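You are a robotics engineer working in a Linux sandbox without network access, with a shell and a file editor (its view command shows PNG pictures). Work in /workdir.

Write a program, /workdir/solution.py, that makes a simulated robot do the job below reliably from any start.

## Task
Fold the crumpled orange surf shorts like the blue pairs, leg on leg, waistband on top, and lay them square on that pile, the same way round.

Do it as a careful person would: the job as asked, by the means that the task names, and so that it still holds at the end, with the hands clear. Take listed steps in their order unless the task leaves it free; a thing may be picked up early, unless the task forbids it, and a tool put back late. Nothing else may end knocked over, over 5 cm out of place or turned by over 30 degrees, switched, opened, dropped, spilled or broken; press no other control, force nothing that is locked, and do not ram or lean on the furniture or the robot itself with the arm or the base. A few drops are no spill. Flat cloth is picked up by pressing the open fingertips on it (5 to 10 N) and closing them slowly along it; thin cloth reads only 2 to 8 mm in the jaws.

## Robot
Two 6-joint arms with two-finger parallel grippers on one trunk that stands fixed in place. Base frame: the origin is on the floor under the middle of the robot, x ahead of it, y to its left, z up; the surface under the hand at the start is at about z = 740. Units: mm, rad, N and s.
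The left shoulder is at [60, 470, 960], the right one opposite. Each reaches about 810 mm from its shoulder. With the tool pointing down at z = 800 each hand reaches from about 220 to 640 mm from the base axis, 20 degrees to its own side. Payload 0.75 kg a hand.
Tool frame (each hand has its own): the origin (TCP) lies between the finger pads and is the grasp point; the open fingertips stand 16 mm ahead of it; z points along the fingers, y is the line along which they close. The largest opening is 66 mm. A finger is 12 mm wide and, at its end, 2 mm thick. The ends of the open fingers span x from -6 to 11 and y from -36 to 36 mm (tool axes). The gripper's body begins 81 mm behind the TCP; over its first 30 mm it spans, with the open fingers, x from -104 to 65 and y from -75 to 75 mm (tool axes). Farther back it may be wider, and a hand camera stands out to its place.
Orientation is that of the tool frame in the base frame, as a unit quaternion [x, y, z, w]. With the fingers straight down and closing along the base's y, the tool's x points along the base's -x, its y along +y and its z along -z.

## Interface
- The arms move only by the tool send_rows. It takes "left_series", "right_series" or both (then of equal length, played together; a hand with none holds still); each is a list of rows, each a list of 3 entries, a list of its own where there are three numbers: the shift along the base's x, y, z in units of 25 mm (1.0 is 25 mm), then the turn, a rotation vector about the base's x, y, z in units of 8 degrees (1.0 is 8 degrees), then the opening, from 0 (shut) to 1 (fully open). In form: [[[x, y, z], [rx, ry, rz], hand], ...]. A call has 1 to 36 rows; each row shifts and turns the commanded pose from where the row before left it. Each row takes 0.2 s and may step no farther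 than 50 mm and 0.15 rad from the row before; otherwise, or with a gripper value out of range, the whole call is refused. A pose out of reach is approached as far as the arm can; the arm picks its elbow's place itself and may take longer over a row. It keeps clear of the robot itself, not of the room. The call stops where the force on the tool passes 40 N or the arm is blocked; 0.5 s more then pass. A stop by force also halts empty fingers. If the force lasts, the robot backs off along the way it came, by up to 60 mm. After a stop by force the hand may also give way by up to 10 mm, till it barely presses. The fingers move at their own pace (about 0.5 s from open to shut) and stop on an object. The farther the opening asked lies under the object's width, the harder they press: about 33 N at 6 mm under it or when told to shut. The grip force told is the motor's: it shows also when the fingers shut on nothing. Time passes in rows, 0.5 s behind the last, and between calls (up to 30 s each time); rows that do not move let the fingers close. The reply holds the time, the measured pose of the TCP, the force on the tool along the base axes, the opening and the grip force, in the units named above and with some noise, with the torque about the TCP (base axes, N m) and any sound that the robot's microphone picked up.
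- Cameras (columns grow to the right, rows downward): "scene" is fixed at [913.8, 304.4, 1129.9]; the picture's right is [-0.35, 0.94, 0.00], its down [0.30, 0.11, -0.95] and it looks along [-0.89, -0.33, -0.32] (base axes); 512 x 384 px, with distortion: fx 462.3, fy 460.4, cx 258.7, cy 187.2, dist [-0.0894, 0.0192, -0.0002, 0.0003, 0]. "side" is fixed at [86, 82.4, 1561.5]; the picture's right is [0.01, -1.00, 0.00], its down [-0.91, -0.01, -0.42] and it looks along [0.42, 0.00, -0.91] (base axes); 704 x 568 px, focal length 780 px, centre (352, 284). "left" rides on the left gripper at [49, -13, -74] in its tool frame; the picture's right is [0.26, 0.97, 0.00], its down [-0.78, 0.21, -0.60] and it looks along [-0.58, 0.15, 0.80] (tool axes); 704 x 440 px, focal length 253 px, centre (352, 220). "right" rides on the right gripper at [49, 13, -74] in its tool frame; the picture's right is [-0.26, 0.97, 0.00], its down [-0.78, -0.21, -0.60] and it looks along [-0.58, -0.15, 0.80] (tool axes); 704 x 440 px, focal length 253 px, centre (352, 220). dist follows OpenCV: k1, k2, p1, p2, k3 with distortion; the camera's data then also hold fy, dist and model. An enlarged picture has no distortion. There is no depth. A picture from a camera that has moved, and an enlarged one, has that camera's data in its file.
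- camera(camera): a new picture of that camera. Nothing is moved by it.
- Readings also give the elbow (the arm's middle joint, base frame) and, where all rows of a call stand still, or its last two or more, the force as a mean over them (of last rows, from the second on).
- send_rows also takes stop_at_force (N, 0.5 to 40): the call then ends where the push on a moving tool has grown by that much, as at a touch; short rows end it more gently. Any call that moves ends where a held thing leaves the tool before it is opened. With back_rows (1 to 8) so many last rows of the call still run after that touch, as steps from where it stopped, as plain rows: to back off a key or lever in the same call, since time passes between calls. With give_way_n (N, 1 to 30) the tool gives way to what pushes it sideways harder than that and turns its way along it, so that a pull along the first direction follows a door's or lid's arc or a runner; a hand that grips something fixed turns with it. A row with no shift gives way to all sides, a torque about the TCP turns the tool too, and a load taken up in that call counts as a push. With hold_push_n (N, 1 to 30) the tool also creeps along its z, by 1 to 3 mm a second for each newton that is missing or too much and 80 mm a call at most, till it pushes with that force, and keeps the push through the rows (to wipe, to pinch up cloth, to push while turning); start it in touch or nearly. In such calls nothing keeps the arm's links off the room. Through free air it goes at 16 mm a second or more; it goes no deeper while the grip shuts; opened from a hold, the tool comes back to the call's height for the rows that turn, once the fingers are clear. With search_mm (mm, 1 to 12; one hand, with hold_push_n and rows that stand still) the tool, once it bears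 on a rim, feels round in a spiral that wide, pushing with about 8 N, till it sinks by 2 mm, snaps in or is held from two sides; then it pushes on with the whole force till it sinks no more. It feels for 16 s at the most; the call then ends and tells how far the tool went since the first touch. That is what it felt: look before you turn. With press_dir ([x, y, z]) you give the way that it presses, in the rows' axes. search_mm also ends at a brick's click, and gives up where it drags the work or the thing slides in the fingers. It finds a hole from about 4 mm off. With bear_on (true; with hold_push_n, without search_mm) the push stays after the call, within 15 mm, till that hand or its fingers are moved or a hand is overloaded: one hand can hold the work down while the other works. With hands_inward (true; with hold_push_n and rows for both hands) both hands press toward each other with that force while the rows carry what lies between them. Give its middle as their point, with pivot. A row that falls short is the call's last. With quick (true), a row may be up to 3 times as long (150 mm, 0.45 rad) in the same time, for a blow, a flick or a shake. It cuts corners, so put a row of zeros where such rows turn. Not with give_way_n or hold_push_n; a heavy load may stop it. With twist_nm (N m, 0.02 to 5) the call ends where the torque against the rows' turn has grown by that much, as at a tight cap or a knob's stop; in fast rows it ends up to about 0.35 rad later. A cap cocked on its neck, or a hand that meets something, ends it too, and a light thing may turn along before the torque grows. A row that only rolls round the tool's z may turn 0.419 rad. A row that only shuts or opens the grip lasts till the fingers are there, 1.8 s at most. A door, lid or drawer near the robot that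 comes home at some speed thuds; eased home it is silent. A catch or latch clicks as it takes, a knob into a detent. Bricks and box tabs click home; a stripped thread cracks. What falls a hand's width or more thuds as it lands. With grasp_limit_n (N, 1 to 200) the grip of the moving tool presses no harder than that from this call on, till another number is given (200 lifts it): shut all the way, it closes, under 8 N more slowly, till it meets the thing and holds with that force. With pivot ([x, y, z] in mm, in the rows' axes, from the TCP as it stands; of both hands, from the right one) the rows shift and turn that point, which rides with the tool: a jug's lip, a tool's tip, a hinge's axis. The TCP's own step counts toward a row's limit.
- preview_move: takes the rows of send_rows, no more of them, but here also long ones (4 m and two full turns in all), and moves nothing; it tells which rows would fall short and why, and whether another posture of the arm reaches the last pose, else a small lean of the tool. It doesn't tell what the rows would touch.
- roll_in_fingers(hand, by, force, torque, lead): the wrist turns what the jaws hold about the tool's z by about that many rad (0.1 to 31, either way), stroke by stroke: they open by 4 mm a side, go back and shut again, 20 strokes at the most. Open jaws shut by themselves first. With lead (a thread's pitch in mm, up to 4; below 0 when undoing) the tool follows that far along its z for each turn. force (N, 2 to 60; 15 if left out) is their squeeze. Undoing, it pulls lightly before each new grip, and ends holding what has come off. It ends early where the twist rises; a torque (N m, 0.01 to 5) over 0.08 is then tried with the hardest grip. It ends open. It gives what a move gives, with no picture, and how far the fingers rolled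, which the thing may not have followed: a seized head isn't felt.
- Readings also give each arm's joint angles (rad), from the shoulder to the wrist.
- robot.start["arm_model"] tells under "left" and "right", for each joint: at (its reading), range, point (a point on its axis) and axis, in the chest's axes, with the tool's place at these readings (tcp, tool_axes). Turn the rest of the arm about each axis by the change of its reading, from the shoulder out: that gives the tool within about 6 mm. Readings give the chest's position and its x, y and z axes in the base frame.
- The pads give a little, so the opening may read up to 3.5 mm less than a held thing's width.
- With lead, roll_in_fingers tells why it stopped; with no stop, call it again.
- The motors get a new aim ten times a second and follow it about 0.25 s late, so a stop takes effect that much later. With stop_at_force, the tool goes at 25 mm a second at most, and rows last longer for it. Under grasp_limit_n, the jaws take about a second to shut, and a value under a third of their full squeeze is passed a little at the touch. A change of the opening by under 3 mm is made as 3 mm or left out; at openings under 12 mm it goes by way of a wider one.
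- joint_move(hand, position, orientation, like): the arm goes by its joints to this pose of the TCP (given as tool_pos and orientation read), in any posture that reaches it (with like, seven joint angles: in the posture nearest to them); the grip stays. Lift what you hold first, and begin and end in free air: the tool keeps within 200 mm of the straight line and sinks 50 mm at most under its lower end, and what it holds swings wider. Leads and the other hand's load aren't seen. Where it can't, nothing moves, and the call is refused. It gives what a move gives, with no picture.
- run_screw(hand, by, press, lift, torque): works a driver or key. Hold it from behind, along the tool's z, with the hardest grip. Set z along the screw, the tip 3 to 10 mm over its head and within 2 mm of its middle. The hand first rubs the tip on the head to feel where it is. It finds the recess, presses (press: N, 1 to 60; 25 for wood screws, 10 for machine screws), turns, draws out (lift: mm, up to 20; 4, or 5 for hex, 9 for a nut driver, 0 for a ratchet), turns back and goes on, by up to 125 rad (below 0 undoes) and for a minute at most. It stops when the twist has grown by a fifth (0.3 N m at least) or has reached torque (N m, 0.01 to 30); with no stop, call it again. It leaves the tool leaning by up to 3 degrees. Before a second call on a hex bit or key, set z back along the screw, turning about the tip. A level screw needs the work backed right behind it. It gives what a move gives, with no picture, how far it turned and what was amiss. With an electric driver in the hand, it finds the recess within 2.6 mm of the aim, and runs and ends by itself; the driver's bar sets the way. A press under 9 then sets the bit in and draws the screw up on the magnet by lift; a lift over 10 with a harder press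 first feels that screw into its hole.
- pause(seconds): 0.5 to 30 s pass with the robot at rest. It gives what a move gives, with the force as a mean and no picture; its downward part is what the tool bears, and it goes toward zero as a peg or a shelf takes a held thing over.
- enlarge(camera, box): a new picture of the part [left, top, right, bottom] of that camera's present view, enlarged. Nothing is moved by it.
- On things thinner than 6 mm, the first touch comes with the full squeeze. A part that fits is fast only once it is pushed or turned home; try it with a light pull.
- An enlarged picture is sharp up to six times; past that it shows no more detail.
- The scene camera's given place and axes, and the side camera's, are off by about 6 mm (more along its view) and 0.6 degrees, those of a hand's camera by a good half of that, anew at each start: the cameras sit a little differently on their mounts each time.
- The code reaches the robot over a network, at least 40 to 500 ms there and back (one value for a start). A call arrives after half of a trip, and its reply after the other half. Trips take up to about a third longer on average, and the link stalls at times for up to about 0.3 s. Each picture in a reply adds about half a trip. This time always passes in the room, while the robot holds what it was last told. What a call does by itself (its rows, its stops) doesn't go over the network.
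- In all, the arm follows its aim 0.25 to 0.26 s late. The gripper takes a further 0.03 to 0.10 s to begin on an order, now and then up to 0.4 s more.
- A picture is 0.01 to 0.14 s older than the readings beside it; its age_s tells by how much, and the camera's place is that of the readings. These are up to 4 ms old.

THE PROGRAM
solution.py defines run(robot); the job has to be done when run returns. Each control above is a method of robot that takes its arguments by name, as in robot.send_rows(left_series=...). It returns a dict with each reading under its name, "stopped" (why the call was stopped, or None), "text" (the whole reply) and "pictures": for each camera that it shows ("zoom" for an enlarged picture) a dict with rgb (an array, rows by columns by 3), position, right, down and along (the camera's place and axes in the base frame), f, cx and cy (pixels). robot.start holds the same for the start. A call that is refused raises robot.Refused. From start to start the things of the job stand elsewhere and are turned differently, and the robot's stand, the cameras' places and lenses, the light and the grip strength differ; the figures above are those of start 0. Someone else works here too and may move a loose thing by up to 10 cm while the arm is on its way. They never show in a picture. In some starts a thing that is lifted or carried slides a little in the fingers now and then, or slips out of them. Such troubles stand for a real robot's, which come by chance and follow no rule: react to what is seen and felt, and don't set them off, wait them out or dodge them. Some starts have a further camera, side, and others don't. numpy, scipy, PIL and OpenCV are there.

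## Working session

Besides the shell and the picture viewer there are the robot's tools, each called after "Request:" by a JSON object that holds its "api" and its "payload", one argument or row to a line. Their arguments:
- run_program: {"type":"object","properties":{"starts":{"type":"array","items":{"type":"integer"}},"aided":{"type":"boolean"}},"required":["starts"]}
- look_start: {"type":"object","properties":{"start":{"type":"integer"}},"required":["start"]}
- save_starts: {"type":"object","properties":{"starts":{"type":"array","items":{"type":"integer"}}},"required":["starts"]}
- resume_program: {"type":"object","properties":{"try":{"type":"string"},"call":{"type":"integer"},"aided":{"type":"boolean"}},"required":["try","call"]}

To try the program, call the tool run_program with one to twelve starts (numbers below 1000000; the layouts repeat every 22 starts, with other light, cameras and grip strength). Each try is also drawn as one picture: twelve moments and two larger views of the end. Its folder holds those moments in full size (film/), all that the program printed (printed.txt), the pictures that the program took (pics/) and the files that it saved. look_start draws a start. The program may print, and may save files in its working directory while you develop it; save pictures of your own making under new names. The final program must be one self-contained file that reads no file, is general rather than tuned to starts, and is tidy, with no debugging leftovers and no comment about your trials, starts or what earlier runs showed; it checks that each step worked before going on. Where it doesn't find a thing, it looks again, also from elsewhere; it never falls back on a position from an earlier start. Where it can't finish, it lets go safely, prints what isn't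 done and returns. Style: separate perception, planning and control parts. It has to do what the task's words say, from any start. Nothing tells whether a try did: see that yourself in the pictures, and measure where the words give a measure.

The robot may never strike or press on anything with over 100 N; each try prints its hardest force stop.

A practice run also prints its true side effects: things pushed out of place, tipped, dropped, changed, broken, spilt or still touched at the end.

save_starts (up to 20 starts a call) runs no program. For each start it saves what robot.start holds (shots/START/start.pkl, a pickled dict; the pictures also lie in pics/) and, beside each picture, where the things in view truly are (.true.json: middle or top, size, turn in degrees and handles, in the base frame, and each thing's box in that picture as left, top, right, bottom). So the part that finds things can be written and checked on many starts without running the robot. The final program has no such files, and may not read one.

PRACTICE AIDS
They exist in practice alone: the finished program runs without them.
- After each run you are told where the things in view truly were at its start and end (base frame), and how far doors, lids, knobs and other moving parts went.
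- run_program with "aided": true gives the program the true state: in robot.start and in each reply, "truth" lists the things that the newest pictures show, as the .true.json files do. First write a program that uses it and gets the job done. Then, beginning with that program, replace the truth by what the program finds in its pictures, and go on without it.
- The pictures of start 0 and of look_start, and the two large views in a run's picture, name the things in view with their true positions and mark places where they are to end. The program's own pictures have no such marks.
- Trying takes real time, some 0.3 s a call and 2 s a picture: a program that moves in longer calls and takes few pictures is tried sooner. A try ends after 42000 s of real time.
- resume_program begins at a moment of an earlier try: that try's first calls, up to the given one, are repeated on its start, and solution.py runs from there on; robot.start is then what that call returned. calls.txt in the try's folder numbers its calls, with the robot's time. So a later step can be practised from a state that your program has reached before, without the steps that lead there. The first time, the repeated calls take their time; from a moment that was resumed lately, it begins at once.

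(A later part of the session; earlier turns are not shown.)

```bash
cd /workdir && cat src/b_perception.py
```

```text
# ---------------------------------------------------------------------------- perception

# The open fingertips in the left camera's picture (the right one's is its mirror image): the
# corner's usual pixel, its depth, the outline around it and a pixel that closes the outline.
FINGERTIPS = (
    ((270, 146), 92.7, [(-28, 3), (0, 0), (-1, 24), (-14, 46)], (-70, 70)),
    ((436, 187), 103.0, [(28, 20), (0, 0), (-11, 20), (-7, 42)], (60, 90)),
)


class View:
    """A hand camera's picture. shift puts right where the camera is said to be; the table's
    near edge is expected at x = edge."""

    def __init__(self, picture, shift, edge):
        self.rgb = np.asarray(picture["rgb"])
        self.axes = np.array([picture[name] for name in ("right", "down", "along")], float)
        self.position = np.array(picture["position"]) + shift @ self.axes
        self.edge = edge
        self.focal = picture["f"]
        self.centre = np.array([picture["cx"], picture["cy"]]) - 0.5

    def turned(self, turn):
        view = copy(self)
        view.axes = self.axes @ turn.T
        return view

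    def pixels(self, points):
        local = (np.asarray(points) - self.position) @ self.axes.T
        return self.centre + self.focal * local[..., :2] / np.maximum(local[..., 2:], 1)

    def points(self, pixels, z):
        """Where the rays through these pixels meet the level z."""
        rays = np.c_[(pixels - self.centre) / self.focal, np.ones(len(pixels))] @ self.axes
        return self.position + rays * (z - self.position[2]) / np.minimum(rays[:, 2:], -0.05)

    def on_table(self, colour, least):
        """The pixels of that colour, but for specks under `least` wide, and their places."""
        mask = cv2.morphologyEx(colour(self.rgb).astype(np.uint8), cv2.MORPH_OPEN, np.ones((least, least)))
        v, u = np.nonzero(mask)
        return (v, u), self.points(np.c_[u, v], TABLE)

    def near_edge(self, y):
        """Where the wood begins at these y; where it is hidden, a little short of the guess."""
        places = self.on_table(wood, 5)[1]
        places = places[np.abs(places[:, 0] - self.edge + 5) < 40]
        if not len(places):
            return self.edge - 18
        places = places[np.argsort(places[:, 0])]
        strips, first = np.unique(np.round(places[:, 1] / 20), return_index=True)
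        return np.interp(y, 20 * strips, places[first, 0])

    def patches(self, colour):
        """Labels the patches of that colour on the table; the floor tiles are orange too."""
        pixels, places = self.on_table(colour, 3)
        mask = np.zeros(self.rgb.shape[:2], np.uint8)
        mask[pixels] = places[:, 0] > self.near_edge(places[:, 1]) + 1
        return cv2.connectedComponents(mask, connectivity=4)[1]

    def turn_onto(self, seen, true):
        """The turn of the camera that brings the points as seen onto their true places."""
        rays = [np.asarray(points) - self.position for points in (true, seen)]
        rays = [ray / np.linalg.norm(ray, axis=1, keepdims=True) for ray in rays]
        return Rotation.align_vectors(*rays)[0].as_matrix()


def mount_shift(hand, pictures):
    """How far a hand's camera sits off its mount, in its own axes, told by the fingertips."""
    light = np.log(np.max([np.asarray(p["rgb"]).max(axis=2) for p in pictures], axis=0) + 25.0)
    light = light.astype(np.float32)[:, ::1 if hand == LEFT else -1]
    focal, centre = pictures[0]["f"], np.array([pictures[0]["cx"], pictures[0]["cy"]])
    rows, sides = [], []
    for (u, v), depth, line, closing in FINGERTIPS:
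        inside, band = np.zeros((2, 121, 121), np.uint8)
        cv2.fillPoly(inside, [np.array(line + [closing]) + 60], 1)
        cv2.polylines(band, [np.array(line) + 60], False, 1, 6)
        bright, dark = band * (1 - inside), band * inside
        kernel = (bright / bright.sum() - dark / dark.sum()).astype(np.float32)
        score = cv2.matchTemplate(light[v - 88:v + 89, u - 88:u + 89].copy(), kernel, cv2.TM_CCORR)
        offset = np.array(np.unravel_index(score.argmax(), score.shape))[::-1] - 28
        slope = ((u, v) + offset - centre) / focal
        rows += [[1, 0, -slope[0]], [0, 1, -slope[1]]]
        sides += list(-offset * depth / focal)
    shift = np.linalg.lstsq(np.array(rows), np.array(sides), rcond=None)[0]
    return shift * [1 if hand == LEFT else -1, 1, 1]


def channels(rgb):
    return np.moveaxis(cv2.GaussianBlur(rgb, (3, 3), 0).astype(np.float32) + 1, 2, 0)


def paleness(red, green, blue_):
    """The share of green in each pixel, against the share that it has in the wood."""
    ratio = green / red
    tan = ratio[(ratio > 0.62) & (ratio < 0.95) & (red > 80) & (blue_ < 0.9 * green)]
    return ratio / (np.median(tan) if tan.size > 1000 else 0.75)


def orange(rgb):
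    """Pixels much redder than the wood; sunlit cloth, whose red is clipped, looks paler."""
    red, green, blue_ = channels(rgb)
    return (paleness(red, green, blue_) < 0.77 + 0.13 * np.clip((red - 240) / 15, 0, 1)) & (red > 75)


def wood(rgb):
    red, green, blue_ = channels(rgb)
    return (np.abs(paleness(red, green, blue_) - 1) < 0.09) & (red > 75) & (red < 245) & (blue_ < 0.9 * green)


def blue(rgb):
    red, green, blue_ = channels(rgb)
    return (blue_ > 1.45 * red) & (blue_ > 1.15 * green) & (blue_ > 45)


def outline(view, colour, around, radius):
    """The outline, at the height of `around`, of the patch of that colour that lies there."""
    labels = view.patches(colour)
    grid = np.mgrid[-1:1:41j, -1:1:41j, 0:0:1j].reshape(3, -1).T
    u, v = view.pixels(around + radius * grid[np.linalg.norm(grid, axis=1) < 1]).astype(int).T
    within = (u >= 0) & (u < labels.shape[1]) & (v >= 0) & (v < labels.shape[0])
    votes = np.bincount(labels[v[within], u[within]], minlength=2)[1:]
    if votes.max() < 15:
        return None
    patch = (labels == 1 + votes.argmax()).astype(np.uint8)
    rim = max(cv2.findContours(patch, cv2.RETR_EXTERNAL, cv2.CHAIN_APPROX_NONE)[0], key=len)
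    return view.points(rim[:, 0].astype(float), around[2])


def rim_near(view, colour, around, radius):
    """The part of that outline within the radius, or None."""
    rim = outline(view, colour, around, radius)
    if rim is None:
        return None
    rim = rim[np.linalg.norm(rim - around, axis=1) < radius]
    return rim if len(rim) > 15 else None


def corner(rim, first, second):
    """Where the outline's tangents that face these two headings meet."""
    normals = np.array([heading(first)[:2], heading(second)[:2]])
    return at_height(np.linalg.solve(normals, (rim[:, :2] @ normals.T).max(axis=0)), rim[0, 2])


def farthest(rim, angle):
    return rim[np.argmax(rim @ heading(angle))]


def area(rim):
    return cv2.contourArea(rim[:, :2].astype(np.float32))


@dataclass(frozen=True)
class Landmark:
    """A corner of a coloured thing: the headings that its two sides face, and its height."""

    colour: Callable
    faces: tuple
    z: float

    def on(self, rim, turn):
        return corner(rim, self.faces[0] + turn, self.faces[1] + turn)

    def overall(self, view, around, turn):
        """The corner of the whole patch that lies around there."""
        rim = outline(view, self.colour, at_height(around, self.z), 220)
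        return None if rim is None else self.on(rim, turn)

    def close_up(self, view, guess, turn):
        """The corner near the guess; the search follows it a little way."""
        seen = None
        for radius in (140, 70, 70):
            rim = rim_near(view, self.colour, at_height(guess, self.z), radius)
            if rim is not None:
                guess = seen = self.on(rim, turn)
        return seen


WAIST_TIP = Landmark(orange, (60, 120), 761)
HEM_TIPS = Landmark(orange, (160, 210), 751)
FOLD_END = Landmark(orange, (90, 180), 752)
BAND_END = Landmark(orange, (20, 90), 755)
HEM_END = Landmark(orange, (5, -85), 780)
PILE_NEAR = Landmark(blue, (90, 180), 764)
PILE_FAR = Landmark(blue, (0, 90), 770)
PILE_HIP = Landmark(blue, (180, 258), 764)
PACKET_NEAR = Landmark(orange, (90, 180), 786)
PACKET_FAR = Landmark(orange, (15, 90), 796)


@dataclass(frozen=True)
class Heap:
    """The crumpled shorts: the waistband points to the left and the hems to the robot."""

    waist: np.ndarray
    hems: np.ndarray

    @property
    def turn(self):
        return angle_of(self.waist - self.hems) - 53


def find_heap(view, around):
    rims = [outline(view, orange, at_height(around, mark.z), 200) for mark in (WAIST_TIP, HEM_TIPS)]
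    if any(rim is None for rim in rims) or not 30e3 < area(rims[0]) < 110e3:
        return None
    turn = 0.0
    for _ in range(4):
        heap = Heap(WAIST_TIP.on(rims[0], turn), HEM_TIPS.on(rims[1], turn))
        turn = heap.turn
    return heap


# The corner where the waistband is doubled over, seen from above in the heap's own axes: the
# fold, the tip and the band's upper edge; and some points around it that have to be cloth.
BAND_CORNER = np.array([(-22, -30), (-11, -15), (0, 0), (8, -2), (18, -9), (27, -23)], float)
BAND_CLOTH = np.array([(0, -5), (0, -15), (12, -15), (-8, -17), (-28, 5), (-15, 5)], float)
BAND_HEIGHT = 33.0


def find_band_corner(view, guess, turn, reach):
    """Fits that corner to the picture's edges, within reach of the guess and at its height."""
    margin, count = 80, 4 * reach + 1  # in cells of half a millimetre
    steps = np.arange(-2 * reach - margin, 2 * reach + margin + 1) / 2
    places = guess + np.stack(np.meshgrid(steps, steps, indexing="ij"), -1) @ axes_at(turn)
    plan = cv2.remap(view.rgb, view.pixels(places).astype(np.float32), None, cv2.INTER_LINEAR,
                     borderMode=cv2.BORDER_REPLICATE)
    light = cv2.GaussianBlur(np.log(plan + 20.0), (0, 0), 1.2)
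    slope = np.stack(np.gradient(light, axis=(0, 1)), -1)

    def mean_at(values, points):
        cells = np.round(2 * points + margin).astype(int)
        return np.mean([values[i:i + count, j:j + count] for i, j in cells], axis=0)

    score = 0.0
    for a, b in zip(BAND_CORNER, BAND_CORNER[1:]):
        normal = np.array([a[1] - b[1], b[0] - a[0]]) / flat_distance(a, b)
        contrast = np.minimum(np.linalg.norm(slope @ normal, axis=2), 0.08)
        score += flat_distance(a, b) * mean_at(contrast, np.linspace(a, b, 15))
    score *= mean_at(orange(plan), BAND_CLOTH) ** 2
    i, j = np.unravel_index(score.argmax(), score.shape)
    return places[i + margin, j + margin] if score.max() > 3 else None


@dataclass(frozen=True)
class Half:
    """The shorts leg on leg, waistband to the left, the fold toward the robot: the waistband's
    ends at the fold and away from it, and the outer corner of the hems."""

    fold_end: np.ndarray
    band_end: np.ndarray
    hem_end: np.ndarray

    @classmethod
    def expected_at(cls, fold_end):
        return cls(fold_end, fold_end + [185, 0, 0], fold_end + [255, -455, 0])

    @property
    def turn(self):
        return angle_of(self.hem_end - self.fold_end) + 57.5

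    @property
    def side(self):
        return flat_distance(self.band_end, self.hem_end)

    @property
    def in_shape(self):
        return (140 < flat_distance(self.fold_end, self.band_end) < 225 and 380 < self.side < 540
                and 470 < flat_distance(self.fold_end, self.hem_end) < 620)

    def place(self, down, out, z):
        """The point that far down from the waistband and that far out from the fold."""
        return offset(self.fold_end, self.turn, out, -down, z)

    def moved(self, shift):
        return Half(self.fold_end + shift, self.band_end + shift, self.hem_end + shift)


def edge_point(view, guess, facing):
    """Where the cloth's edge crosses the line that runs through the guess along that heading."""
    rim = rim_near(view, orange, guess, 75)
    if rim is None:
        return None
    rim = rim[np.abs((rim - guess) @ heading(facing + 90)) < 10]
    return guess + ((rim - guess) @ heading(facing)).max() * heading(facing) if len(rim) else None


PILE_SIZE = (278.0, 317.0)
PILE_HIP_ACROSS = 280.0


@dataclass(frozen=True)
class Pile:
    """The pile: the near end of its left edge, which is the leg-on-leg fold, how it is turned,
    and where its near right corner was seen."""

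    near: np.ndarray
    turn: float
    hip: np.ndarray

    @classmethod
    def through(cls, near, far, hip):
        """The pile that fits these three corners best."""
        shape = np.array([(0, 0), (PILE_SIZE[0], 0), (0, -PILE_HIP_ACROSS)])
        seen = np.array([near, far, hip])
        (xx, xy), (yx, yy) = (shape - shape.mean(axis=0)).T @ seen[:, :2]
        turn = angle_of((xx + yy, xy - yx))
        return cls(at_height((seen - shape @ axes_at(turn)).mean(axis=0), PILE_NEAR.z), turn, hip)

    @property
    def far(self):
        return self.place(PILE_SIZE[0], 0, PILE_FAR.z)

    @property
    def hip_error(self):
        """How far off the right hand reads at that corner, turned as it is when it tows."""
        return self.hip - self.place(0, PILE_HIP_ACROSS, self.hip[2])

    def place(self, along, across, z):
        """The point that far along the left edge and that far to the right of it."""
        return offset(self.near, self.turn, along, -across, z)

    def measure(self, points):
        return (points - self.near) @ axes_at(self.turn).T * [1, -1]

    def moved(self, shift):
        return Pile(self.near + shift, self.turn, self.hip + shift)


def find_pile(view, around):
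    """Roughly, its near left, far left and near right corners; or None."""
    marks = (PILE_NEAR, PILE_FAR, PILE_HIP)
    rims = [outline(view, blue, at_height(around, mark.z), 220) for mark in marks]
    if any(rim is None for rim in rims) or area(rims[0]) < 35e3:
        return None
    return [mark.on(rim, 0) for mark, rim in zip(marks, rims)]


def camera_turn(view, pile):
    """How the camera is truly turned, told by the ends of the pile's left edge; or None."""
    guess, turn = find_pile(view, pile.place(139, 120, 0)), np.eye(3)
    if guess is None:
        return None
    for _ in range(3):
        turned = view.turned(turn)
        seen = [mark.close_up(turned, point, pile.turn) for mark, point in zip((PILE_NEAR, PILE_FAR), guess)]
        if any(point is None for point in seen):
            return None
        guess = [pile.near, pile.far]
        turn = turned.turn_onto(seen, guess) @ turn
    return turn


def packet_corner(view, mark, guess, turn, pile):
    """A left corner of the folded shorts; it hangs lower where it is off the pile."""
    for radius in (100, 70):
        z = np.interp(pile.measure(guess)[1], [-70, 0], [755, mark.z])
        rim = rim_near(view, orange, at_height(guess, z), radius)
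        if rim is None:
            return None
        tip = farthest(rim, turn + np.mean(mark.faces))
        guess = mark.on(rim[np.linalg.norm(rim - tip, axis=1) < 55], turn)
    return guess


@dataclass(frozen=True)
class Lie:
    """How the folded shorts lie: how far they reach out over each edge of the pile, and how far
    along it the hems are."""

    over: dict
    hems: float

    @property
    def faults(self):
        over = self.over
        sizes = {"length": over["near"] + over["far"], "width": over["left"] + over["right"]}
        return ([f"{edge} edge by {by:.0f} mm" for edge, by in over.items() if not -25 <= by <= 15]
                + [f"{name} by {by:.0f} mm" for name, by in sizes.items() if abs(by) > 25])


def find_lie(view, pile):
    rims = [outline(view, orange, pile.place(130, 140, z), 100) for z in (780, 787, 802)]
    if any(rim is None for rim in rims):
        return None
    legs, folds, band = (pile.measure(rim) for rim in rims)
    legs = legs[legs[:, 0] > 80]
    if not len(legs):
        return None
    outer = legs[:, 1].max()
    return Lie({"near": -folds[:, 0].min(), "far": band[:, 0].max() - PILE_SIZE[0],
                "left": -folds[:, 1].min(), "right": outer - PILE_SIZE[1]},
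               legs[legs[:, 1] > outer - 35, 0].max())
```

```bash
cd /workdir && cat src/d_control.py && cat mk3.py exp/v1.py exp/dbg2.py && cat tmp/simtow2.py
```

```text
# ------------------------------------------------------------------------------- control


class Arms:
    """Moves the hands through poses and keeps track of where they are commanded to be."""

    def __init__(self, robot):
        self.robot = robot
        self.reading = robot.start
        self.aim = {hand: pose_from_reading(robot.start, Pose(hand, UP, 0.0)) for hand in HANDS}
        self.mount = {hand: np.zeros(3) for hand in HANDS}
        self.table_edge = -np.inf

    def opening(self, hand):
        return self.reading[hand + "_opening"]

    def tip(self, hand):
        return pose_from_reading(self.reading, self.aim[hand]).tip

    def picture(self, hand):
        return self.robot.camera(camera=hand)["pictures"][hand]

    def look(self, hand):
        return View(self.picture(hand), self.mount[hand], self.table_edge)

    def move(self, *legs, quick=False, **options):
        """Each leg is a least number of rows and the poses at its end. False if it was stopped."""
        legs = list(legs)
        for _ in range(len(legs) + 2):
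            steps, owners = self._plan(legs, 2 if quick else 1)
            ended = self._play(steps, quick=quick, **options)
            if ended is None:
                return True
            stop = self.reading["stopped"]
            if stop and "left the tool" not in stop:
                return False
            legs = legs[owners[ended] + (not stop):]
            if not legs:
                return True
        return False

    def _plan(self, legs, pace):
        now = {pose.hand: self.aim[pose.hand] for leg in legs for pose in leg[1:]}
        steps, owners = {hand: [] for hand in now}, []
        for number, (count, *poses) in enumerate(legs):
            ends = {**now, **{pose.hand: pose.in_reach(FULL_STRETCH) for pose in poses}}
            for hand, more in steps_between(now, ends, count, pace).items():
                steps[hand] += more
            owners += [number] * len(more)
            now = {hand: steps[hand][-1][0] for hand in now}
        return steps, owners

    def _play(self, steps, **options):
        """Sends the steps; returns the one at which the robot ended early, or None."""
        for first in range(0, len(next(iter(steps.values()))), 36):
            part = {hand: some[first:first + 36] for hand, some in steps.items()}
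            series = {hand + "_series": [row for _, row in some] for hand, some in part.items()}
            self.reading = self.robot.send_rows(**series, **options)
            notes = [str(note) for name, note in self.reading.items()
                     if note and (name == "stopped" or "out of reach" in name)]
            if notes:
                number = re.search(r"row (\d+)", " ".join(notes))
                row = min([int(number.group(1)) if number else 1] + [len(s) for s in part.values()]) - 1
                for hand, some in part.items():
                    self.aim[hand] = pose_from_reading(self.reading, some[row][0])
                return first + row
            self.aim.update({hand: some[-1][0] for hand, some in part.items()})
        return None

    def lowest(self, hand):
        """The height of the lower fingertip, as read."""
        pose = pose_from_reading(self.reading, self.aim[hand])
        return pose.tip[2] - self.opening(hand) / 2 * abs(pose.axes[2, 1])

    def feel_table(self, pose):
        """Steps down from the pose till the hand stays behind; the height that it reads there."""
        self.move((3, pose))
        heights = [self.lowest(pose.hand)]
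        for step in range(1, 10):
            self.move((1, pose.moved(-7 * step * UP)))
            heights.append(self.lowest(pose.hand))
            if heights[-2] - heights[-1] < 3 and heights[-1] < TABLE + 20:
                return (heights[-2] + heights[-1]) / 2
        return None

    def creep(self, poses, lag=np.zeros(3)):
        """Through the poses and exactly to the last; returns how far the aim has to lead."""
        for pose in poses[:-1]:
            self.move((2, pose.moved(lag)))
            lag = lag + np.clip(pose.tip - self.tip(pose.hand), -7, 7)
        for _ in range(8):
            self.move((2, poses[-1].moved(lag)))
            error = poses[-1].tip - self.tip(poses[-1].hand)
            off = np.abs(error) > [2.2, 3, 1.6]
            if not off.any():
                break
            lag = lag + off * np.sign(error) * np.clip(np.abs(error), 3, 8)
        return lag

    def home_in(self, hand, mark, guess, turn, height=130, yaw=0):
        """Goes over a landmark and looks, until it is seen where it was expected. If it is not
        there, the hand looks from higher up."""
        def look_from(distance, behind):
            self.move((1, sighting(hand, at_height(guess, mark.z), yaw, distance, behind)), quick=True)
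            return self.look(hand)

        for _ in range(5):
            seen = mark.close_up(look_from(height, 25), guess, turn)
            if seen is not None and flat_distance(seen, guess) < 20:
                return seen
            guess = mark.overall(look_from(330, -60), guess, turn) if seen is None else seen
            if guess is None:
                break
        return None

    def close_in(self, grasp, heights=(95, 42)):
        """Comes down to the grasp in stages and corrects it by what the hand's camera sees."""
        self.move((1, grasp.hover(heights[0] + 50)), (1, grasp.hover(heights[0])), quick=True)
        stage = 0
        for _ in range(5):
            last, grasp = grasp, grasp.correct(self.look(grasp.pose.hand))
            if grasp is None:
                break
            change = flat_distance(last.pose.tip, grasp.pose.tip)
            if stage == 1 and change < 12:
                return grasp
            stage = 0 if change > 50 else 1
            self.move((1, grasp.hover(heights[stage] + 45)), (2, grasp.hover(heights[stage])))
        return None

    def levelled(self, grasp):
        """Rocks the open fingertips on the cloth; the grasp with which both bear alike."""
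        pose, rolls, torques = grasp.pose, np.linspace(7, -7, 5), []
        self.move((2, replace(grasp, pose=pose.level(rolls[0])).hover(12)))
        for roll in rolls:
            self.move((2, pose.level(roll)))
            torques.append(self.reading[pose.hand + "_ft_torque"] @ heading(pose.yaw))
        roll = np.interp((torques[0] + torques[-1]) / 2, np.maximum.accumulate(torques), rolls)
        grasp = replace(grasp, pose=pose.level(roll if torques[-1] - torques[0] > 0.2 else 0))
        self.move((2, grasp.hover(35)))
        return grasp

    def pinch(self, *grasps):
        """From a hover: down, and slowly shut. What the arms trail by is made up for."""
        grasps = [replace(g, pose=g.pose.moved(np.clip(
            self.aim[g.pose.hand].tip - self.tip(g.pose.hand), -8, 8) * [1, 1, 0])) for g in grasps]
        shutting = [(min(1, i / 6), 2 * (i % 2)) for i in range(1, 10)] + [(1, 5)]
        return self.move((2, *[g.hover(12) for g in grasps]), (2, *[g.pose for g in grasps]),
                         *[(1, *[g.closing(*stage) for g in grasps]) for stage in shutting])

    def draw(self, press, shift):
        """Presses the open fingertips on the cloth and slides it over the table."""
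        start, end = press.level(), press.moved(shift).level()
        self.move((1, start.moved(120 * UP)), quick=True)
        self.move((2, start.moved(50 * UP)), (4, start), (int(np.linalg.norm(shift) / 18) + 1, end),
                  (1, end.moved(4 * UP)), (3, end.moved(90 * UP)))

    def wipe(self, pin, start, end, strokes):
        """One hand holds the cloth down while the other strokes it."""
        onward = heading(angle_of(end.tip - start.tip))
        stroke = [(3, pin, start), (7, end), (1, end.moved(8 * onward + 12 * UP)),
                  (2, end.moved(15 * onward + 70 * UP)), (2, start.moved(55 * UP))]
        self.move((1, pin.moved(120 * UP), start.moved(110 * UP)), quick=True)
        self.move((2, pin.moved(50 * UP), start.moved(55 * UP)), *(strokes * stroke)[:-1],
                  (2, pin.moved(12 * UP)), (2, pin.moved(90 * UP)))

    def holds(self, hand, least=1.2):
        return self.aim[hand].opening < 0.1 and self.opening(hand) > least

    def let_go(self, height=TABLE + 25):
        """Lowers what the hands hold to that height, opens them and takes them clear."""
        held = [pose for hand, pose in self.aim.items() if self.holds(hand)]
        low = [pose.but(tip=at_height(pose.tip, min(pose.tip[2], height))) for pose in held]
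        if low:
            self.move((4, *low), (3, *[pose.but(opening=0.7) for pose in low]))
        clear = [pose.but(tip=at_height(pose.tip, max(pose.tip[2], height + 100)), opening=1)
                 for pose in self.aim.values()]
        self.move((3, *clear))
"""mk3.py variants.py starts...: builds solution.py with the logging wrapper; mk3.py alone: the plain program"""
import sys,pickle,glob
src=''.join(open(f).read() for f in sorted(glob.glob('src/[a-e]_*.py')))
if sys.argv[1:]:
    src+=open('exp/dbg2.py').read()+open(sys.argv[1]).read()
    keys=[pickle.load(open(f'shots/{i}/start.pkl','rb')) for i in sys.argv[2:]]
    src+=f"KEYS={[k['left_tool_pos']+k['right_tool_pos']+list(map(float,k['pictures']['scene']['position'])) for k in keys]}\ndef variant(robot): s=robot.start; return int(np.argmin(np.linalg.norm(np.array(KEYS)-(s['left_tool_pos']+s['right_tool_pos']+list(s['pictures']['scene']['position'])),axis=1))) if KEYS else 0\n"
open('solution.py','w').write(src)

def variant_values(k):
    return dict(STROKES=2)
def EXTRA(G):
    def wide(j, half):
        if DBG.get('wide', 0) < 1:
            DBG['wide'] = DBG.get('wide', 0) + 1; m = half.fold_end + [130, -230, 0]; a = j.arms
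            a.move((1, Pose(RIGHT, np.array([m[0] - 230, m[1] - 40, 1200]), 15).pointing_at(m + [-140, 0, 0])), quick=True); a.picture(RIGHT)
    hook(Job, 'locate_half', before=wide)
    hook(Arms, 'levelled', lambda r, *a: P_('roll %.1f' % np.degrees(r.pose.axes[2, 1])))


import json, os, traceback
np.set_printoptions(suppress=True, precision=0, linewidth=200)
DBG = {}
I = lambda v: 'None' if v is None else ' '.join('%.0f' % x for x in np.ravel(v))
P_ = lambda *a: print(*a, end='; ')
class SPY:
    def __init__(s, robot):
        s.r = robot; s.start = robot.start; s.Refused = robot.Refused; s.f = open('log.jsonl', 'w'); s.tr = s.blue = s.pending = None; s.n = 0; s.arms = None; DBG['spy'] = s; s.log('start', robot.start)
    def log(s, tag, r):
        for t in r.get('truth', []):
            if t['name'].startswith('orange'): s.tr = t
            if 'blue' in t['name'] and t['centre'][2] > 758:
                if s.blue and flat_distance(s.blue['centre'], t['centre']) + abs(s.blue['yaw'] - t['yaw']) > 3: P_('PILE MOVED', s.n, I(np.subtract(t['centre'], s.blue['centre'])[:2]))
                s.blue = t
        d = {k: v for k, v in r.items() if k not in ('pictures', 'text', 'arm_model')}; d['tag'] = tag; d['call'] = s.n; s.n += 1
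        if s.arms: d['aim'] = {h: [*p.tip, p.yaw, p.out, p.across, p.opening] for h, p in s.arms.aim.items()}
        s.f.write(json.dumps(d, default=lambda o: o.tolist()) + '\n'); s.f.flush(); return r
    def flush(s):
        if s.pending: r, s.pending = s.pending, None; s.log('move', r)
    def send_rows(s, **k):
        s.flush(); r = s.r.send_rows(**k); odd = [f'{a[:24]} {str(b)[:60]}' for a, b in r.items() if a.startswith('stopped in') or 'out of reach' in a]
        if odd: P_(f'!{s.n} t={r["time"]}', *odd)
        s.pending = r; return r
    def camera(s, camera): s.flush(); return s.log('cam ' + camera, s.r.camera(camera=camera))
def hook(owner, name, after=None, before=None):
    old = owner[name] if isinstance(owner, dict) else getattr(owner, name)
    def new(*a, **k):
        if before: before(*a, **k)
        r = old(*a, **k)
        if after: after(r, *a, **k)
        return r
    owner.__setitem__(name, new) if isinstance(owner, dict) else setattr(owner, name, new)
def true_pile():
    b = DBG['spy'].blue
    if not b: return DBG['job'].pile
    c = np.array(b['centre'], float); t = b['yaw'] + 90; n = c - 139 * heading(t) + 158.5 * heading(t + 90); return Pile(n, t, n + 280 * heading(t - 90))
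def GRIP(tag):
    a = DBG['job'].arms; P_(tag, *['%.1f/%.0f' % (a.opening(h), a.reading[h + '_grip_force']) for h in HANDS if a.opening(h) < 30])
def on_survey(r, j):
    p = true_pile(); P_('pile', I(p.near[:2]), 'err', ', '.join(I((getattr(j.pile, n) - getattr(p, n))[:2]) for n in ('near', 'far', 'hip')))
def on_half(h, *a):
    if not isinstance(h, Half): return
    t = DBG['spy'].tr; m = lambda p: I(((np.array(p) - h.fold_end) @ axes_at(h.turn).T)[::-1] * [-1, 1])
    print('\n half t%.0f turn %.0f x %.0f gap %.0f' % (DBG['job'].arms.reading['time'], h.turn, h.fold_end[0], h.fold_end[1] - DBG['job'].pile.near[1]), 'W', m(h.band_end), 'O', m(h.hem_end), 'side %.0f' % h.side, end=' ')
    if t: c = np.array(t['own_corners']); P_('| err N', I((h.fold_end - t['neck'])[:2]), 'W', I((h.band_end - c[2:].mean(0))[:2]), 'O', m(c[0]), ',', m(c[1]), 'dW %.0f' % flat_distance(c[2], c[3]), 'top %.0f' % t['top_z'])
def on_plan(path, packet, pile):
    P_('g', I(pile.measure(packet.grip)), 'K', I(pile.measure(packet.near)), 't%.0f' % (packet.turn - pile.turn), 'N', I(pile.measure(DBG.get('N', packet.far))), 'L%d' % (4 * len(path)), *(['MISS'] if DBG.get('miss') else [])); DBG['miss'] = 0
def on_check(r, view, pile):
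    t = DBG['spy'].tr; print('\n over', None if r is None else I(list(r.over.values())) + ' hems %.0f' % r.hems, end=' ')
    if t:
        p = true_pile(); m = p.measure(np.array(t['corners'] + t['own_corners'] + [t['neck']])); true = [-m[:, 0].min(), m[:, 0].max() - 278, -m[:, 1].min(), m[:, 1].max() - 317]
        P_('true', I(true), 'OK' if all(-25 <= x <= 15 for x in true) else 'off', '|', ', '.join(n + ' ' + I(q) for n, q in zip(['O', 'O', 'W', 'W', 'N'], m[4:])), 'top %.0f' % t['top_z'], 't', DBG['job'].arms.reading['time'])
def at_hang(*a):
    pass
real_run = run
def run(robot):
    spy = SPY(robot); G = globals(); k = variant(spy); values = variant_values(k); G.update(values); P_('variant', k, *values.values())
    def made(r, j, robot): DBG['job'] = j; spy.arms = j.arms
    if not G.get('HOOKED'):
        G['HOOKED'] = True
        hook(Job, '__init__', lambda r, j, robot: (DBG.update(job=j), setattr(DBG['spy'], 'arms', j.arms))); hook(Arms, '_play', lambda *a, **k: DBG['spy'].flush())
        hook(Job, 'survey', on_survey); hook(Job, 'locate_half', on_half); hook(G, 'plan_tow', on_plan); hook(G, 'find_lie', on_check)
        hook(G, 'packet_corner', lambda r, *a: DBG.update(miss=1) if r is None else DBG.update(N=r)); hook(Arms, 'draw', lambda r, a, p, s: P_('draw', I(s[:2]))); hook(Arms, 'let_go', before=lambda *a: GRIP('LET GO'))
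        hook(Job, 'take_waist', lambda r, *a: GRIP('waist %s' % r)); hook(Arms, 'pinch', lambda r, a, *g: GRIP('pinch lean %.0f' % np.hypot(g[-1].pose.out, g[-1].pose.across)))
        hook(Job, 'take_across', lambda r, *a: GRIP('span %.0f' % r)); hook(Job, 'lay_on_pile', lambda *a: (GRIP('laid'), print()))
        hook(G, 'plan_wipe', lambda r, h, p: P_('wipe z', I(r[1].tip[2])))
        EXTRA(G)
    DBG.pop('end', None); DBG.pop('wide', None)
    try: real_run(spy)
    except Exception: print(traceback.format_exc()[-600:])
import sys,time; sys.path.insert(0,'.'); sys.path.insert(0,'tmp')
from tools import *
from edge import mod
from scipy.optimize import least_squares
from multiprocessing import Pool
M=mod('src'); I=lambda v:' '.join('%5.1f'%x for x in np.ravel(v)); M.PULL,M.FULL_BEND,M.SWING_RADIUS=228,50,228
pile=M.Pile(np.array([297.,-254,764]),0.,np.zeros(3))
def towed(s,goal,P):
    d=M.flat_distance(s.grip,goal); bend=M.wrap(s.turn+P[0]-M.angle_of(goal-s.grip))
    sw=-np.degrees(d/P[1])*np.clip(bend/P[2],-1,1); bend+=sw/2; sw=-np.degrees(d/P[1])*np.clip(bend/P[2],-1,1)
    return M.Packet(goal,goal+np.exp(sw*P[3])*(s.near-s.grip)[:2]@M.axes_at(sw),s.turn+sw)
def plan(packet,B1,B2,res,wa):
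    def stretches(aim,pull,swing,bend,last): return (aim,B2),(pull,B1),(swing,bend),(last,B1)
    def costs(v):
        end=packet
        for s in stretches(*v): end=end.towed(*s)
        return [*end.misses(pile),v[0]/wa,(v[3]-B2)/15,(v[4]-res*max(0,packet.turn))/(15 if res else .1)]
    best=least_squares(costs,[10,40,60,B2,1],x_scale=[4,4,4,2,4],bounds=([0,0,0,M.FULL_BEND,0],[200,300,350,88,100])).x; way=[packet]
    for d,b in stretches(*best):
        c=round(d/4)
        for _ in range(c): way.append(way[-1].towed(d/c,b))
    return way
def trial(a):
    A0,*opt=a; rng=np.random.default_rng(1); E=[];N=[]
    for n in range(70):
        t=49+rng.normal()*3.5; K=pile.place(A0+rng.normal()*11,-20+rng.normal()*11,0); g=M.offset(K,t,27+rng.normal()*8,-209-rng.normal()*7,805); true=M.Packet(g,K,t)
        P=(228+rng.normal()*7,228+rng.normal()*7,50+rng.normal()*4,(1+rng.normal())/1800); r2=np.random.default_rng(n)
        for k in range(12):
            p=M.Packet(true.grip,true.near+r2.normal(size=3)*1.5,true.turn+r2.normal()*.6); way=plan(p,*opt)
            if np.sum(p.misses(pile)**2)-np.sum(way[-1].misses(pile)**2)<1: break
            for q in M.first_stretch(way): true=towed(true,q.grip,P)
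        E.append(true.misses(pile)*[10,10,6,6]); N.append(k)
    E=np.array(E); return '%s mean %s sd %s worst %s n %.1f'%(a,I(E.mean(0)),I(E.std(0)),I(np.abs(E).max(0)),np.mean(N))
if __name__=='__main__':
    C=[(A0,B1,B2,res,wa) for A0 in (48,58) for B1,B2,res,wa in ((5,68,0,120),(0,68,0,120),(-5,68,0,120),(0,60,0,120),(0,68,0,60),(0,68,.4,120),(0,68,.4,60),(0,60,.4,120))]
    for r in Pool(4).map(trial,C): print(r)
```

```bash
cd /workdir && cat tmp/fit5.py; echo ------; cat tmp/fit6.py; echo -----; for d in runs/041_start*; do echo "== $d"; cat $d/printed.txt | cut -c1-1500; done; nproc
```

```text
import sys,re,glob,numpy as np
from scipy.optimize import least_squares
np.set_printoptions(suppress=True,precision=1,linewidth=200)
def F(t): t=np.radians(t); return np.array([[np.cos(t),-np.sin(t)],[np.sin(t),np.cos(t)]])
RUNS={}
for R in sorted(sum([glob.glob(g) for g in sys.argv[1:]],[])):
    st=[(np.array(m[:2],float),np.array(m[2:4],float),float(m[4])) for m in re.findall(r'g (-?\d+) (-?\d+) K (-?\d+) (-?\d+) t(-?\d+)',open(R+'/printed.txt').read())]
    if st: RUNS[R[5:]]=st
if __name__=='__main__':
  rows=[]
  for R,st in RUNS.items():
    print(R,' | '.join('%.0f %.0f'%tuple(F(t)@(g-k)) for g,k,t in st))
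    for i,(a,b) in enumerate(zip(st,st[1:])):
        t=(a[2]+b[2])/2; u=F(t)@(b[0]-a[0]); l=np.linalg.norm(u); c=lambda s:s[1]+np.array([130,0])@F(s[2])
        if l>18: rows.append((np.degrees(np.arctan2(u[1],-u[0])),l,*(F(t)@(c(b)-c(a))/l),np.radians(b[2]-a[2])*220/l,i,t))
  rows=np.array(rows)
  for name,sel in (('first',rows[:,5]==0),('later',rows[:,5]>0)):
    for lo in range(-50,90,10):
        r=rows[sel&(rows[:,0]>=lo)&(rows[:,0]<lo+10)]
        if len(r): print(name,'phi %4.0f n %2d t %3.0f  mid %5.2f %5.2f rot %5.2f  sd %.2f %.2f %.2f'%(r[:,0].mean(),len(r),r[:,6].mean(),*r[:,2:5].mean(0),*r[:,2:5].std(0)))
------
import sys; sys.path.insert(0,'.'); sys.path.insert(0,'tmp'); G=sys.argv[1:]
from edge import mod
import numpy as np, fit5
M=mod('src'); pile=M.Pile(np.array([0.,0,764]),0.,np.zeros(3)); I=lambda v:' '.join('%4.0f'%x for x in np.ravel(v))
from scipy.optimize import least_squares
def towed(s,goal,P):
    for i in range(4):
        g=s.grip+(goal-s.grip)/(4-i); d=M.flat_distance(s.grip,g); bend=M.wrap(s.turn+P[0]-M.angle_of(g-s.grip))
        sw=-np.degrees(d/P[1])*np.clip(bend/P[2],-1,1); bend+=sw/2; sw=-np.degrees(d/P[1])*np.clip(bend/P[2],-1,1)
        s=M.Packet(g,g+np.exp(sw*P[3]/1000)*(s.near-s.grip)[:2]@M.axes_at(sw*(1+P[4])),s.turn+sw)
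    return s
def sim(st,P,first=1):
    g,k,t=st[first]; s=M.Packet(pile.place(*g,805),pile.place(*k,0),t); out=[]
    for g,k,t in st[first+1:]:
        s=towed(s,pile.place(*g,805),P); out.append([*(pile.measure(s.near)-k),(s.turn-t)*3])
    return np.array(out)
R={k:v for k,v in fit5.RUNS.items() if len(v)>4}
if __name__=='__main__':
  r=least_squares(lambda P:np.concatenate([sim(st,P).ravel() for st in R.values()]),[223,225,42,.5,0],x_scale=[3,10,5,.3,.02]); print(r.x.round(2))
  for k,st in R.items():
    q=least_squares(lambda p:np.r_[sim(st,[*p[:2],r.x[2],*p[2:]]).ravel(),(p-r.x[[0,1,3,4]])/[3,10,.5,.03]],r.x[[0,1,3,4]],x_scale=[3,10,.3,.02]).x
    print(k,'t0',st[0][2],'open loop end err',I(sim(st,r.x)[-1]),'| own',I(q[:2]),q[2:].round(2),'| grip',' | '.join('%.0f %.0f'%tuple(fit5.F(t)@(g-k)) for g,k,t in st))
-----
== runs/041_start35
variant 0 2; pile 344 -204 err 3 -1, 3 -4, -2 -10; draw -18 -163; waist True 4.6/30; pinch lean 0 4.6/30 4.3/33; wipe z 762; 
 half t131 turn -5 x 353 gap 360 W -8 192 O 471 300 side 491 | err N -21 19 W 5 25 O 449 256 , 465 243 dW 17 top 799; roll -3.7; pinch lean 14 4.3/33 8.4/20; span 188 4.1/32 7.0/16; laid 6.7/14; 
g 220 101 K 40 -14 t47 N 212 -196 L264; g 224 149 K 38 28 t46 N 212 -150 L236; g 212 194 K 42 58 t41 N 230 -108 L200; g 178 227 K 38 62 t31 N 255 -65 L148; g 128 228 K 33 39 t18 N 274 -41 L104; g 80 220 K 28 20 t8 N 286 -14 L56; g 52 212 K 27 9 t1 N 280 6 L24; g 36 212 K 25 6 t-2 N 277 17 L8; 
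 over -7 -5 2 -31 hems 238 true -1 -5 -4 -43 off | O 197 274, O 221 269, W 260 186, W 251 206, N 270 33 top 818 t 188.6; draw -3 -39; 
 over -2 -3 -1 -26 hems 234 true -6 -4 -7 -33 off | O 196 280, O 220 284, W 259 192, W 250 212, N 272 40 top 820 t 197.4; draw -3 -34; 
 over 2 -1 -4 -25 hems 231 true -2 -2 -9 -24 OK | O 195 282, O 218 293, W 259 201, W 248 220, N 274 48 top 822 t 205.9; LET GO; Not done: the shorts lie folded on the pile, but differ from it: width by -29 mm
== runs/041_start41
variant 0 2; pile 294 -154 err 4 7, 4 8, 6 -4; draw 0 -118; waist True 4.0/28; pinch lean 8 4.0/28 4.3/33; wipe z 762; draw 0 57; 
 half t113 turn -1 x 292 gap 382 W 2 187 O 456 291 side 465 | err N -7 8 W 6 8 O 457 257 , 463 222 dW 19 top 807; wipe z 762; 
 half t136 turn -0 x 296 gap 372 W 6 189 O 460 293 side 466 | err N -10 4 W 6 8 O 462 260 , 479 228 dW 16 top 802; wipe z 762; 
 half t157 turn -0 x 301 gap 365 W 7 189 O 460 293 side 465 | err N -10 4 W 6 7 O 464 261 , 480 223 dW 16 top 803; roll 1.0; pinch lean 12 10.5/32 7.1/16; span 183 4.3/10 6.8/14; laid 6.8/13; 
g 216 97 K 27 -17 t52 N 195 -229 L348; g 221 145 K 28 21 t52 N 197 -194 L292; g 227 198 K 39 77 t54 N 198 -141 L248; g 206 236 K 36 98 t48 N 216 -104 L204; g 159 248 K 22 82 t36 N 247 -80 L152; g 107 247 K 12 59 t23 N 267 -52 L100; g 59 234 K 5 32 t12 N 287 -28 L52; g 33 226 K 1 23 t7 N 286 -11 L28; g 11 221 K -5 14 t2 N 278 4 L4; 
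 over 9 8 2 2 hems 198 true 12 -0 -5 -11 OK | O 145 306, O 183 289, W 278 186, W 271 187, N 272 15 top 816 t 211.1; The shorts lie folded on the pile.
== runs/041_start44
variant 0 2; pile 294 -254 err -1 1, -1 1, -1 3; waist True 4.3/22; pinch lean 6 4.3/22 4.0/25; wipe z 762; draw 0 50; 
 half t102 turn -4 x 297 gap 389 W -5 183 O 468 298 side 487 | err N -16 12 W 3 9 O 469 282 , 454 265 dW 16 top 802; roll -1.3; pinch lean 1 12.6/25 13.0/26; span 181 12.2/23 7.2/11; laid 6.8/10; 
g 215 106 K 28 -14 t49 N 189 -202 L244; g 206 148 K 31 10 t46 N 202 -164 L204; g 176 186 K 25 26 t37 N 222 -121 L152; g 131 213 K 14 30 t26 N 241 -81 L108; g 80 227 K -2 31 t17 N 249 -46 L68; g 41 227 K -15 23 t10 N 246 -22 L36; g 18 226 K -21 18 t6 N 236 -9 L16; g 5 223 K -25 16 t4 N 227 -0 L8; 
 over 26 -41 7 -18 hems 216 true 20 -45 -11 -22 off | O 185 295, O 191 275, W 233 178, W 223 180, N 225 11 top 819 t 155.6; draw -2 -26; 
 over 26 -44 4 -18 hems 209 true 20 -47 -12 -22 off | O 185 295, O 191 286, W 231 182, W 222 184, N 226 15 top 818 t 163.7; LET GO; Not done: the shorts lie folded on the pile, but differ from it: near edge by 26 mm, far edge by -44 mm
== runs/041_start46
variant 0 2; pile 294 -254 err 7 -3, 7 -11, -4 -11; draw 0 -122; waist True 4.2/23; pinch lean 0 4.2/22 6.7/21; wipe z 762; draw 0 58; 
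 half t115 turn -5 x 301 gap 387 W -2 184 O 476 303 side 492 | err N -7 3 W 4 5 O 468 285 , 461 260 dW 10 top 807; roll -4.7; pinch lean 5 4.6/32 6.7/23; span 188 4.4/32 6.5/22; laid 6.3/21; 
g 224 94 K 52 -15 t48 N 227 -206 L308; g 226 143 K 57 22 t45 N 238 -161 L256; g 223 193 K 69 69 t44 N 251 -105 L204; g 178 210 K 63 51 t29 N 284 -70 L160; g 128 207 K 60 20 t14 N 303 -42 L100; g 78 194 K 64 -6 t1 N 294 -9 L52; g 56 192 K 62 -9 t-4 N 299 9 L32; g 37 207 K 41 5 t-5 N 304 27 L12; g 32 212 K 36 9 t-5 N 299 33 L4; 
 over -1 13 4 -9 hems 209 true 6 16 -2 -4 off | O 172 313, O 187 308, W 257 210, W 265 213, N 294 38 top 814 t 166.3; The shorts lie folded on the pile.
== runs/041_start48
variant 0 2; pile 294 -254 err -4 -0, -4 7, 4 -2; draw -22 -72; waist True 3.6/33; pinch lean 0 3.6/33 4.0/33; wipe z 762; draw 0 65; 
 half t102 turn 1 x 263 gap 395 W 13 187 O 456 291 side 455 | err N -10 2 W 2 -4 O 446 276 , 476 246 dW 12 top 806; wipe z 762; 
 half t122 turn 2 x 265 gap 380 W 13 186 O 461 293 side 460 | err N -14 -4 W -1 -4 O 453 275 , 466 236 dW 12 top 799; wipe z 762; 
 half t142 turn 4 x 265 gap 374 W 16 186 O 459 293 side 455 | err N -16 -3 W -1 -3 O 461 276 , 466 223 dW 12 top 800; roll -0.5; pinch lean 0 8.6/27 6.8/25; span 183 8.3/25 6.5/24; laid 6.5/23; 
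g 218 103 K 33 -20 t53 N 173 -208 L248; g 205 143 K 26 -5 t47 N 190 -181 L216; g 183 188 K 23 21 t40 N 207 -133 L164; g 140 216 K 19 27 t30 N 227 -94 L120; g 89 234 K 6 32 t21 N 238 -55 L80; g 42 236 K -10 29 t12 N 246 -27 L44; g 20 233 K -16 24 t9 N 236 -14 L24; g 1 226 K -20 18 t5 N 229 -3 L8; 
 over 26 -18 3 8 hems 148 true 20 -35 -1 9 off | O 131 313, O 164 274, W 229 181, W 243 176, N 234 1 top 819 t 189.0; LET GO; Not done: the shorts lie folded on the pile, but differ from it: near edge by 26 mm
== runs/041_start50
variant 0 2; pile 294 -254 err -5 1, -6 12, 10 -6; waist True 4.7/32; pinch lean 0 4.7/31 6.1/17; wipe z 762; draw 0 46; 
 half t116 turn -2 x 287 gap 390 W -4 188 O 458 292 side 473 | err N -16 18 W 7 18 O 455 255 , 474 235 dW 14 top 806; roll 2.2; pinch lean 2 7.2/7 10.8/33; span 176 4.0/32 6.5/20; laid 6.5/20; 
g 208 95 K 24 -20 t50 N 188 -213 L248; g 204 140 K 19 16 t49 N 184 -176 L204; g 171 176 K 8 27 t40 N 201 -136 L160; g 129 207 K -2 41 t31 N 216 -90 L120; g 80 223 K -20 45 t22 N 227 -54 L80; g 32 224 K -34 33 t12 N 228 -25 L40; g 11 219 K -39 25 t8 N 222 -13 L20; g -5 213 K -41 18 t5 N 216 -6 L8; 
 over 43 -35 9 -25 hems 189 true 34 -49 -8 -31 off | O 173 270, O 207 250, W 229 185, W 226 174, N 214 8 top 818 t 169.3; draw -1 -33; 
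 over 45 -39 2 -24 hems 217 true 36 -52 -15 -29 off | O 173 275, O 208 260, W 226 192, W 224 181, N 216 15 top 817 t 177.5; LET GO; Not done: the shorts lie folded on the pile, but differ from it: near edge by 45 mm, far edge by -39 mm
== runs/041_start54
variant 0 2; pile 294 -254 err 5 -1, 5 -7, -3 -3; waist True 4.2/16; pinch lean 0 3.7/33 4.2/33; wipe z 762; draw 0 56; LET GO; Not done: the shorts do not lie leg on leg
== runs/041_start56
variant 0 2; pile 294 -254 err 10 4, 10 -9, -7 -6; waist True 3.1/33; pinch lean 0 3.1/33 6.8/17; wipe z 762; draw 0 75; LET GO; Not done: the shorts do not lie leg on leg
== runs/041_start57
variant 0 2; pile 344 -204 err 6 0, 6 -4, 0 -9; draw -21 -162; waist True 4.8/23; pinch lean 2 4.8/23 4.4/24; wipe z 762; 
 half t125 turn -3 x 353 gap 371 W -7 191 O 464 296 side 482 | err N -12 14 W 11 29 O 442 238 , 501 209 dW 29 top 798; roll -4.3; pinch lean 30 4.4/24 7.5/18; span 201 4.1/24 6.1/14; laid 4.1/23; 
g 228 110 K 40 -47 t54 N 184 -246 L340; g 222 152 K 38 -12 t60 N 174 -246 L300; g 186 183 K 31 -5 t59 N 171 -241 L252; g 173 224 K 30 49 t64 N 162 -221 L232; g 132 256 K 28 78 t55 N 169 -210 L184; g 84 269 K 24 74 t42 N 178 -205 L128; g 30 265 K 17 64 t29 N 192 -202 L76; g -11 253 K 16 55 t17 N 224 -178 L32; g -33 243 K 14 50 t11 N 247 -147 L4; 
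 over 51 -14 179 12 hems 113 true 75 20 202 19 off | O 97 315, O 189 -179, W 298 -73, W 192 285, N 253 114 top 820 t 186.2; LET GO; Not done: the shorts lie folded on the pile, but differ from it: near edge by 51 mm, left edge by 179 mm, length by 37 mm, width by 191 mm
== runs/041_start60
variant 0 2; pile 294 -254 err 6 -2, 6 -5, 0 -9; waist True 4.1/32; pinch lean 0 4.1/33 6.7/24; wipe z 762; draw 0 69; 
 half t95 turn -3 x 283 gap 382 W 1 189 O 469 299 side 481 | err N -18 3 W 4 -0 O 465 277 , 464 254 dW 14 top 801; roll -4.4; pinch lean 4 6.7/7 7.2/28; span 194 3.2/33 7.0/27; laid 6.7/25; 
g 227 100 K 51 -20 t48 N 227 -214 L312; g 230 149 K 60 19 t46 N 242 -171 L264; g 197 175 K 56 17 t36 N 274 -139 L208; g 146 188 K 53 -2 t20 N 310 -97 L148; g 98 181 K 58 -26 t6 N 318 -55 L96; g 56 198 K 28 -15 t3 N 311 -29 L56; g 32 221 K 1 10 t4 N 280 -10 L28; g 15 227 K -10 16 t2 N 264 5 L8; 
 over 12 -20 -2 -15 hems 201 true 6 -17 -12 -21 OK | O 166 292, O 178 290, W 261 195, W 247 182, N 250 16 top 814 t 145.9; draw -2 -23; 
 over 13 -17 -2 -13 hems 198 true 6 -17 -12 -16 OK | O 166 293, O 178 298, W 261 195, W 247 182, N 250 16 top 814 t 153.7; The shorts lie folded on the pile.
== runs/041_start61
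variant 0 2; pile 294 -154 err -0 -4, -0 -5, -1 -8; waist True 6.6/4; pinch lean 22 6.6/3 5.6/18; wipe z 762; draw 0 67; 
 half t89 turn -5 x 304 gap 385 W -8 187 O 469 299 side 490 | err N -11 3 W 5 8 O 465 280 , 461 253 dW 14 top 811; roll -2.2; pinch lean 14 3.5/27 7.7/26; span 189 3.1/27 6.6/23; laid 6.6/22; 
g 221 108 K 46 -11 t49 N 218 -207 L304; g 223 158 K 46 34 t49 N 217 -159 L256; g 223 207 K 54 83 t47 N 229 -105 L208; g 176 226 K 45 66 t33 N 265 -76 L160; g 124 225 K 37 37 t19 N 287 -49 L112; g 79 215 K 36 12 t7 N 301 -23 L60; g 45 207 K 36 -3 t-1 N 298 4 L28; g 27 219 K 19 10 t-1 N 283 16 L8; 
 over 3 1 4 -12 hems 210 true 12 1 -2 -10 OK | O 175 307, O 182 291, W 271 206, W 258 203, N 279 30 top 814 t 137.1; draw -1 -20; 
 over 3 2 3 -4 hems 202 true 12 1 -2 -3 OK | O 175 308, O 183 299, W 271 206, W 258 204, N 279 31 top 814 t 144.4; The shorts lie folded on the pile.
== runs/041_start64
variant 0 2; pile 294 -154 err 3 -2, 3 -1, 4 -10; draw 12 -192; waist True 4.6/27; pinch lean 0 4.6/28 4.4/27; wipe z 762; draw 0 57; 
 half t118 turn -1 x 276 gap 386 W 0 183 O 459 293 side 472 | err N -9 4 W -1 10 O 452 258 , 481 241 dW 9 top 810; roll -1.6; pinch lean 14 8.9/27 10.8/25; span 191 7.8/24 10.4/24; laid 5.1/28; 
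g 221 107 K 38 -6 t49 N 210 -202 L324; g 224 155 K 36 33 t48 N 209 -161 L272; g 227 206 K 44 88 t50 N 209 -111 L236; g 203 240 K 37 103 t43 N 226 -76 L188; g 152 247 K 25 81 t31 N 256 -58 L140; g 102 239 K 16 54 t20 N 276 -40 L92; g 54 221 K 10 25 t8 N 287 -14 L40; g 30 212 K 8 14 t3 N 281 0 L16; g 19 212 K 3 9 t1 N 277 7 L8; 
 over 0 2 0 -17 hems 206 true 2 -5 -4 -26 off | O 172 291, O 217 260, W 272 188, W 263 195, N 270 19 top 817 t 174.7; draw -2 -25; 
 over 1 1 -0 -17 hems 206 true 3 -5 -5 -22 OK | O 171 295, O 217 264, W 272 188, W 264 196, N 270 20 top 817 t 182.8; The shorts lie folded on the pile.
2
```

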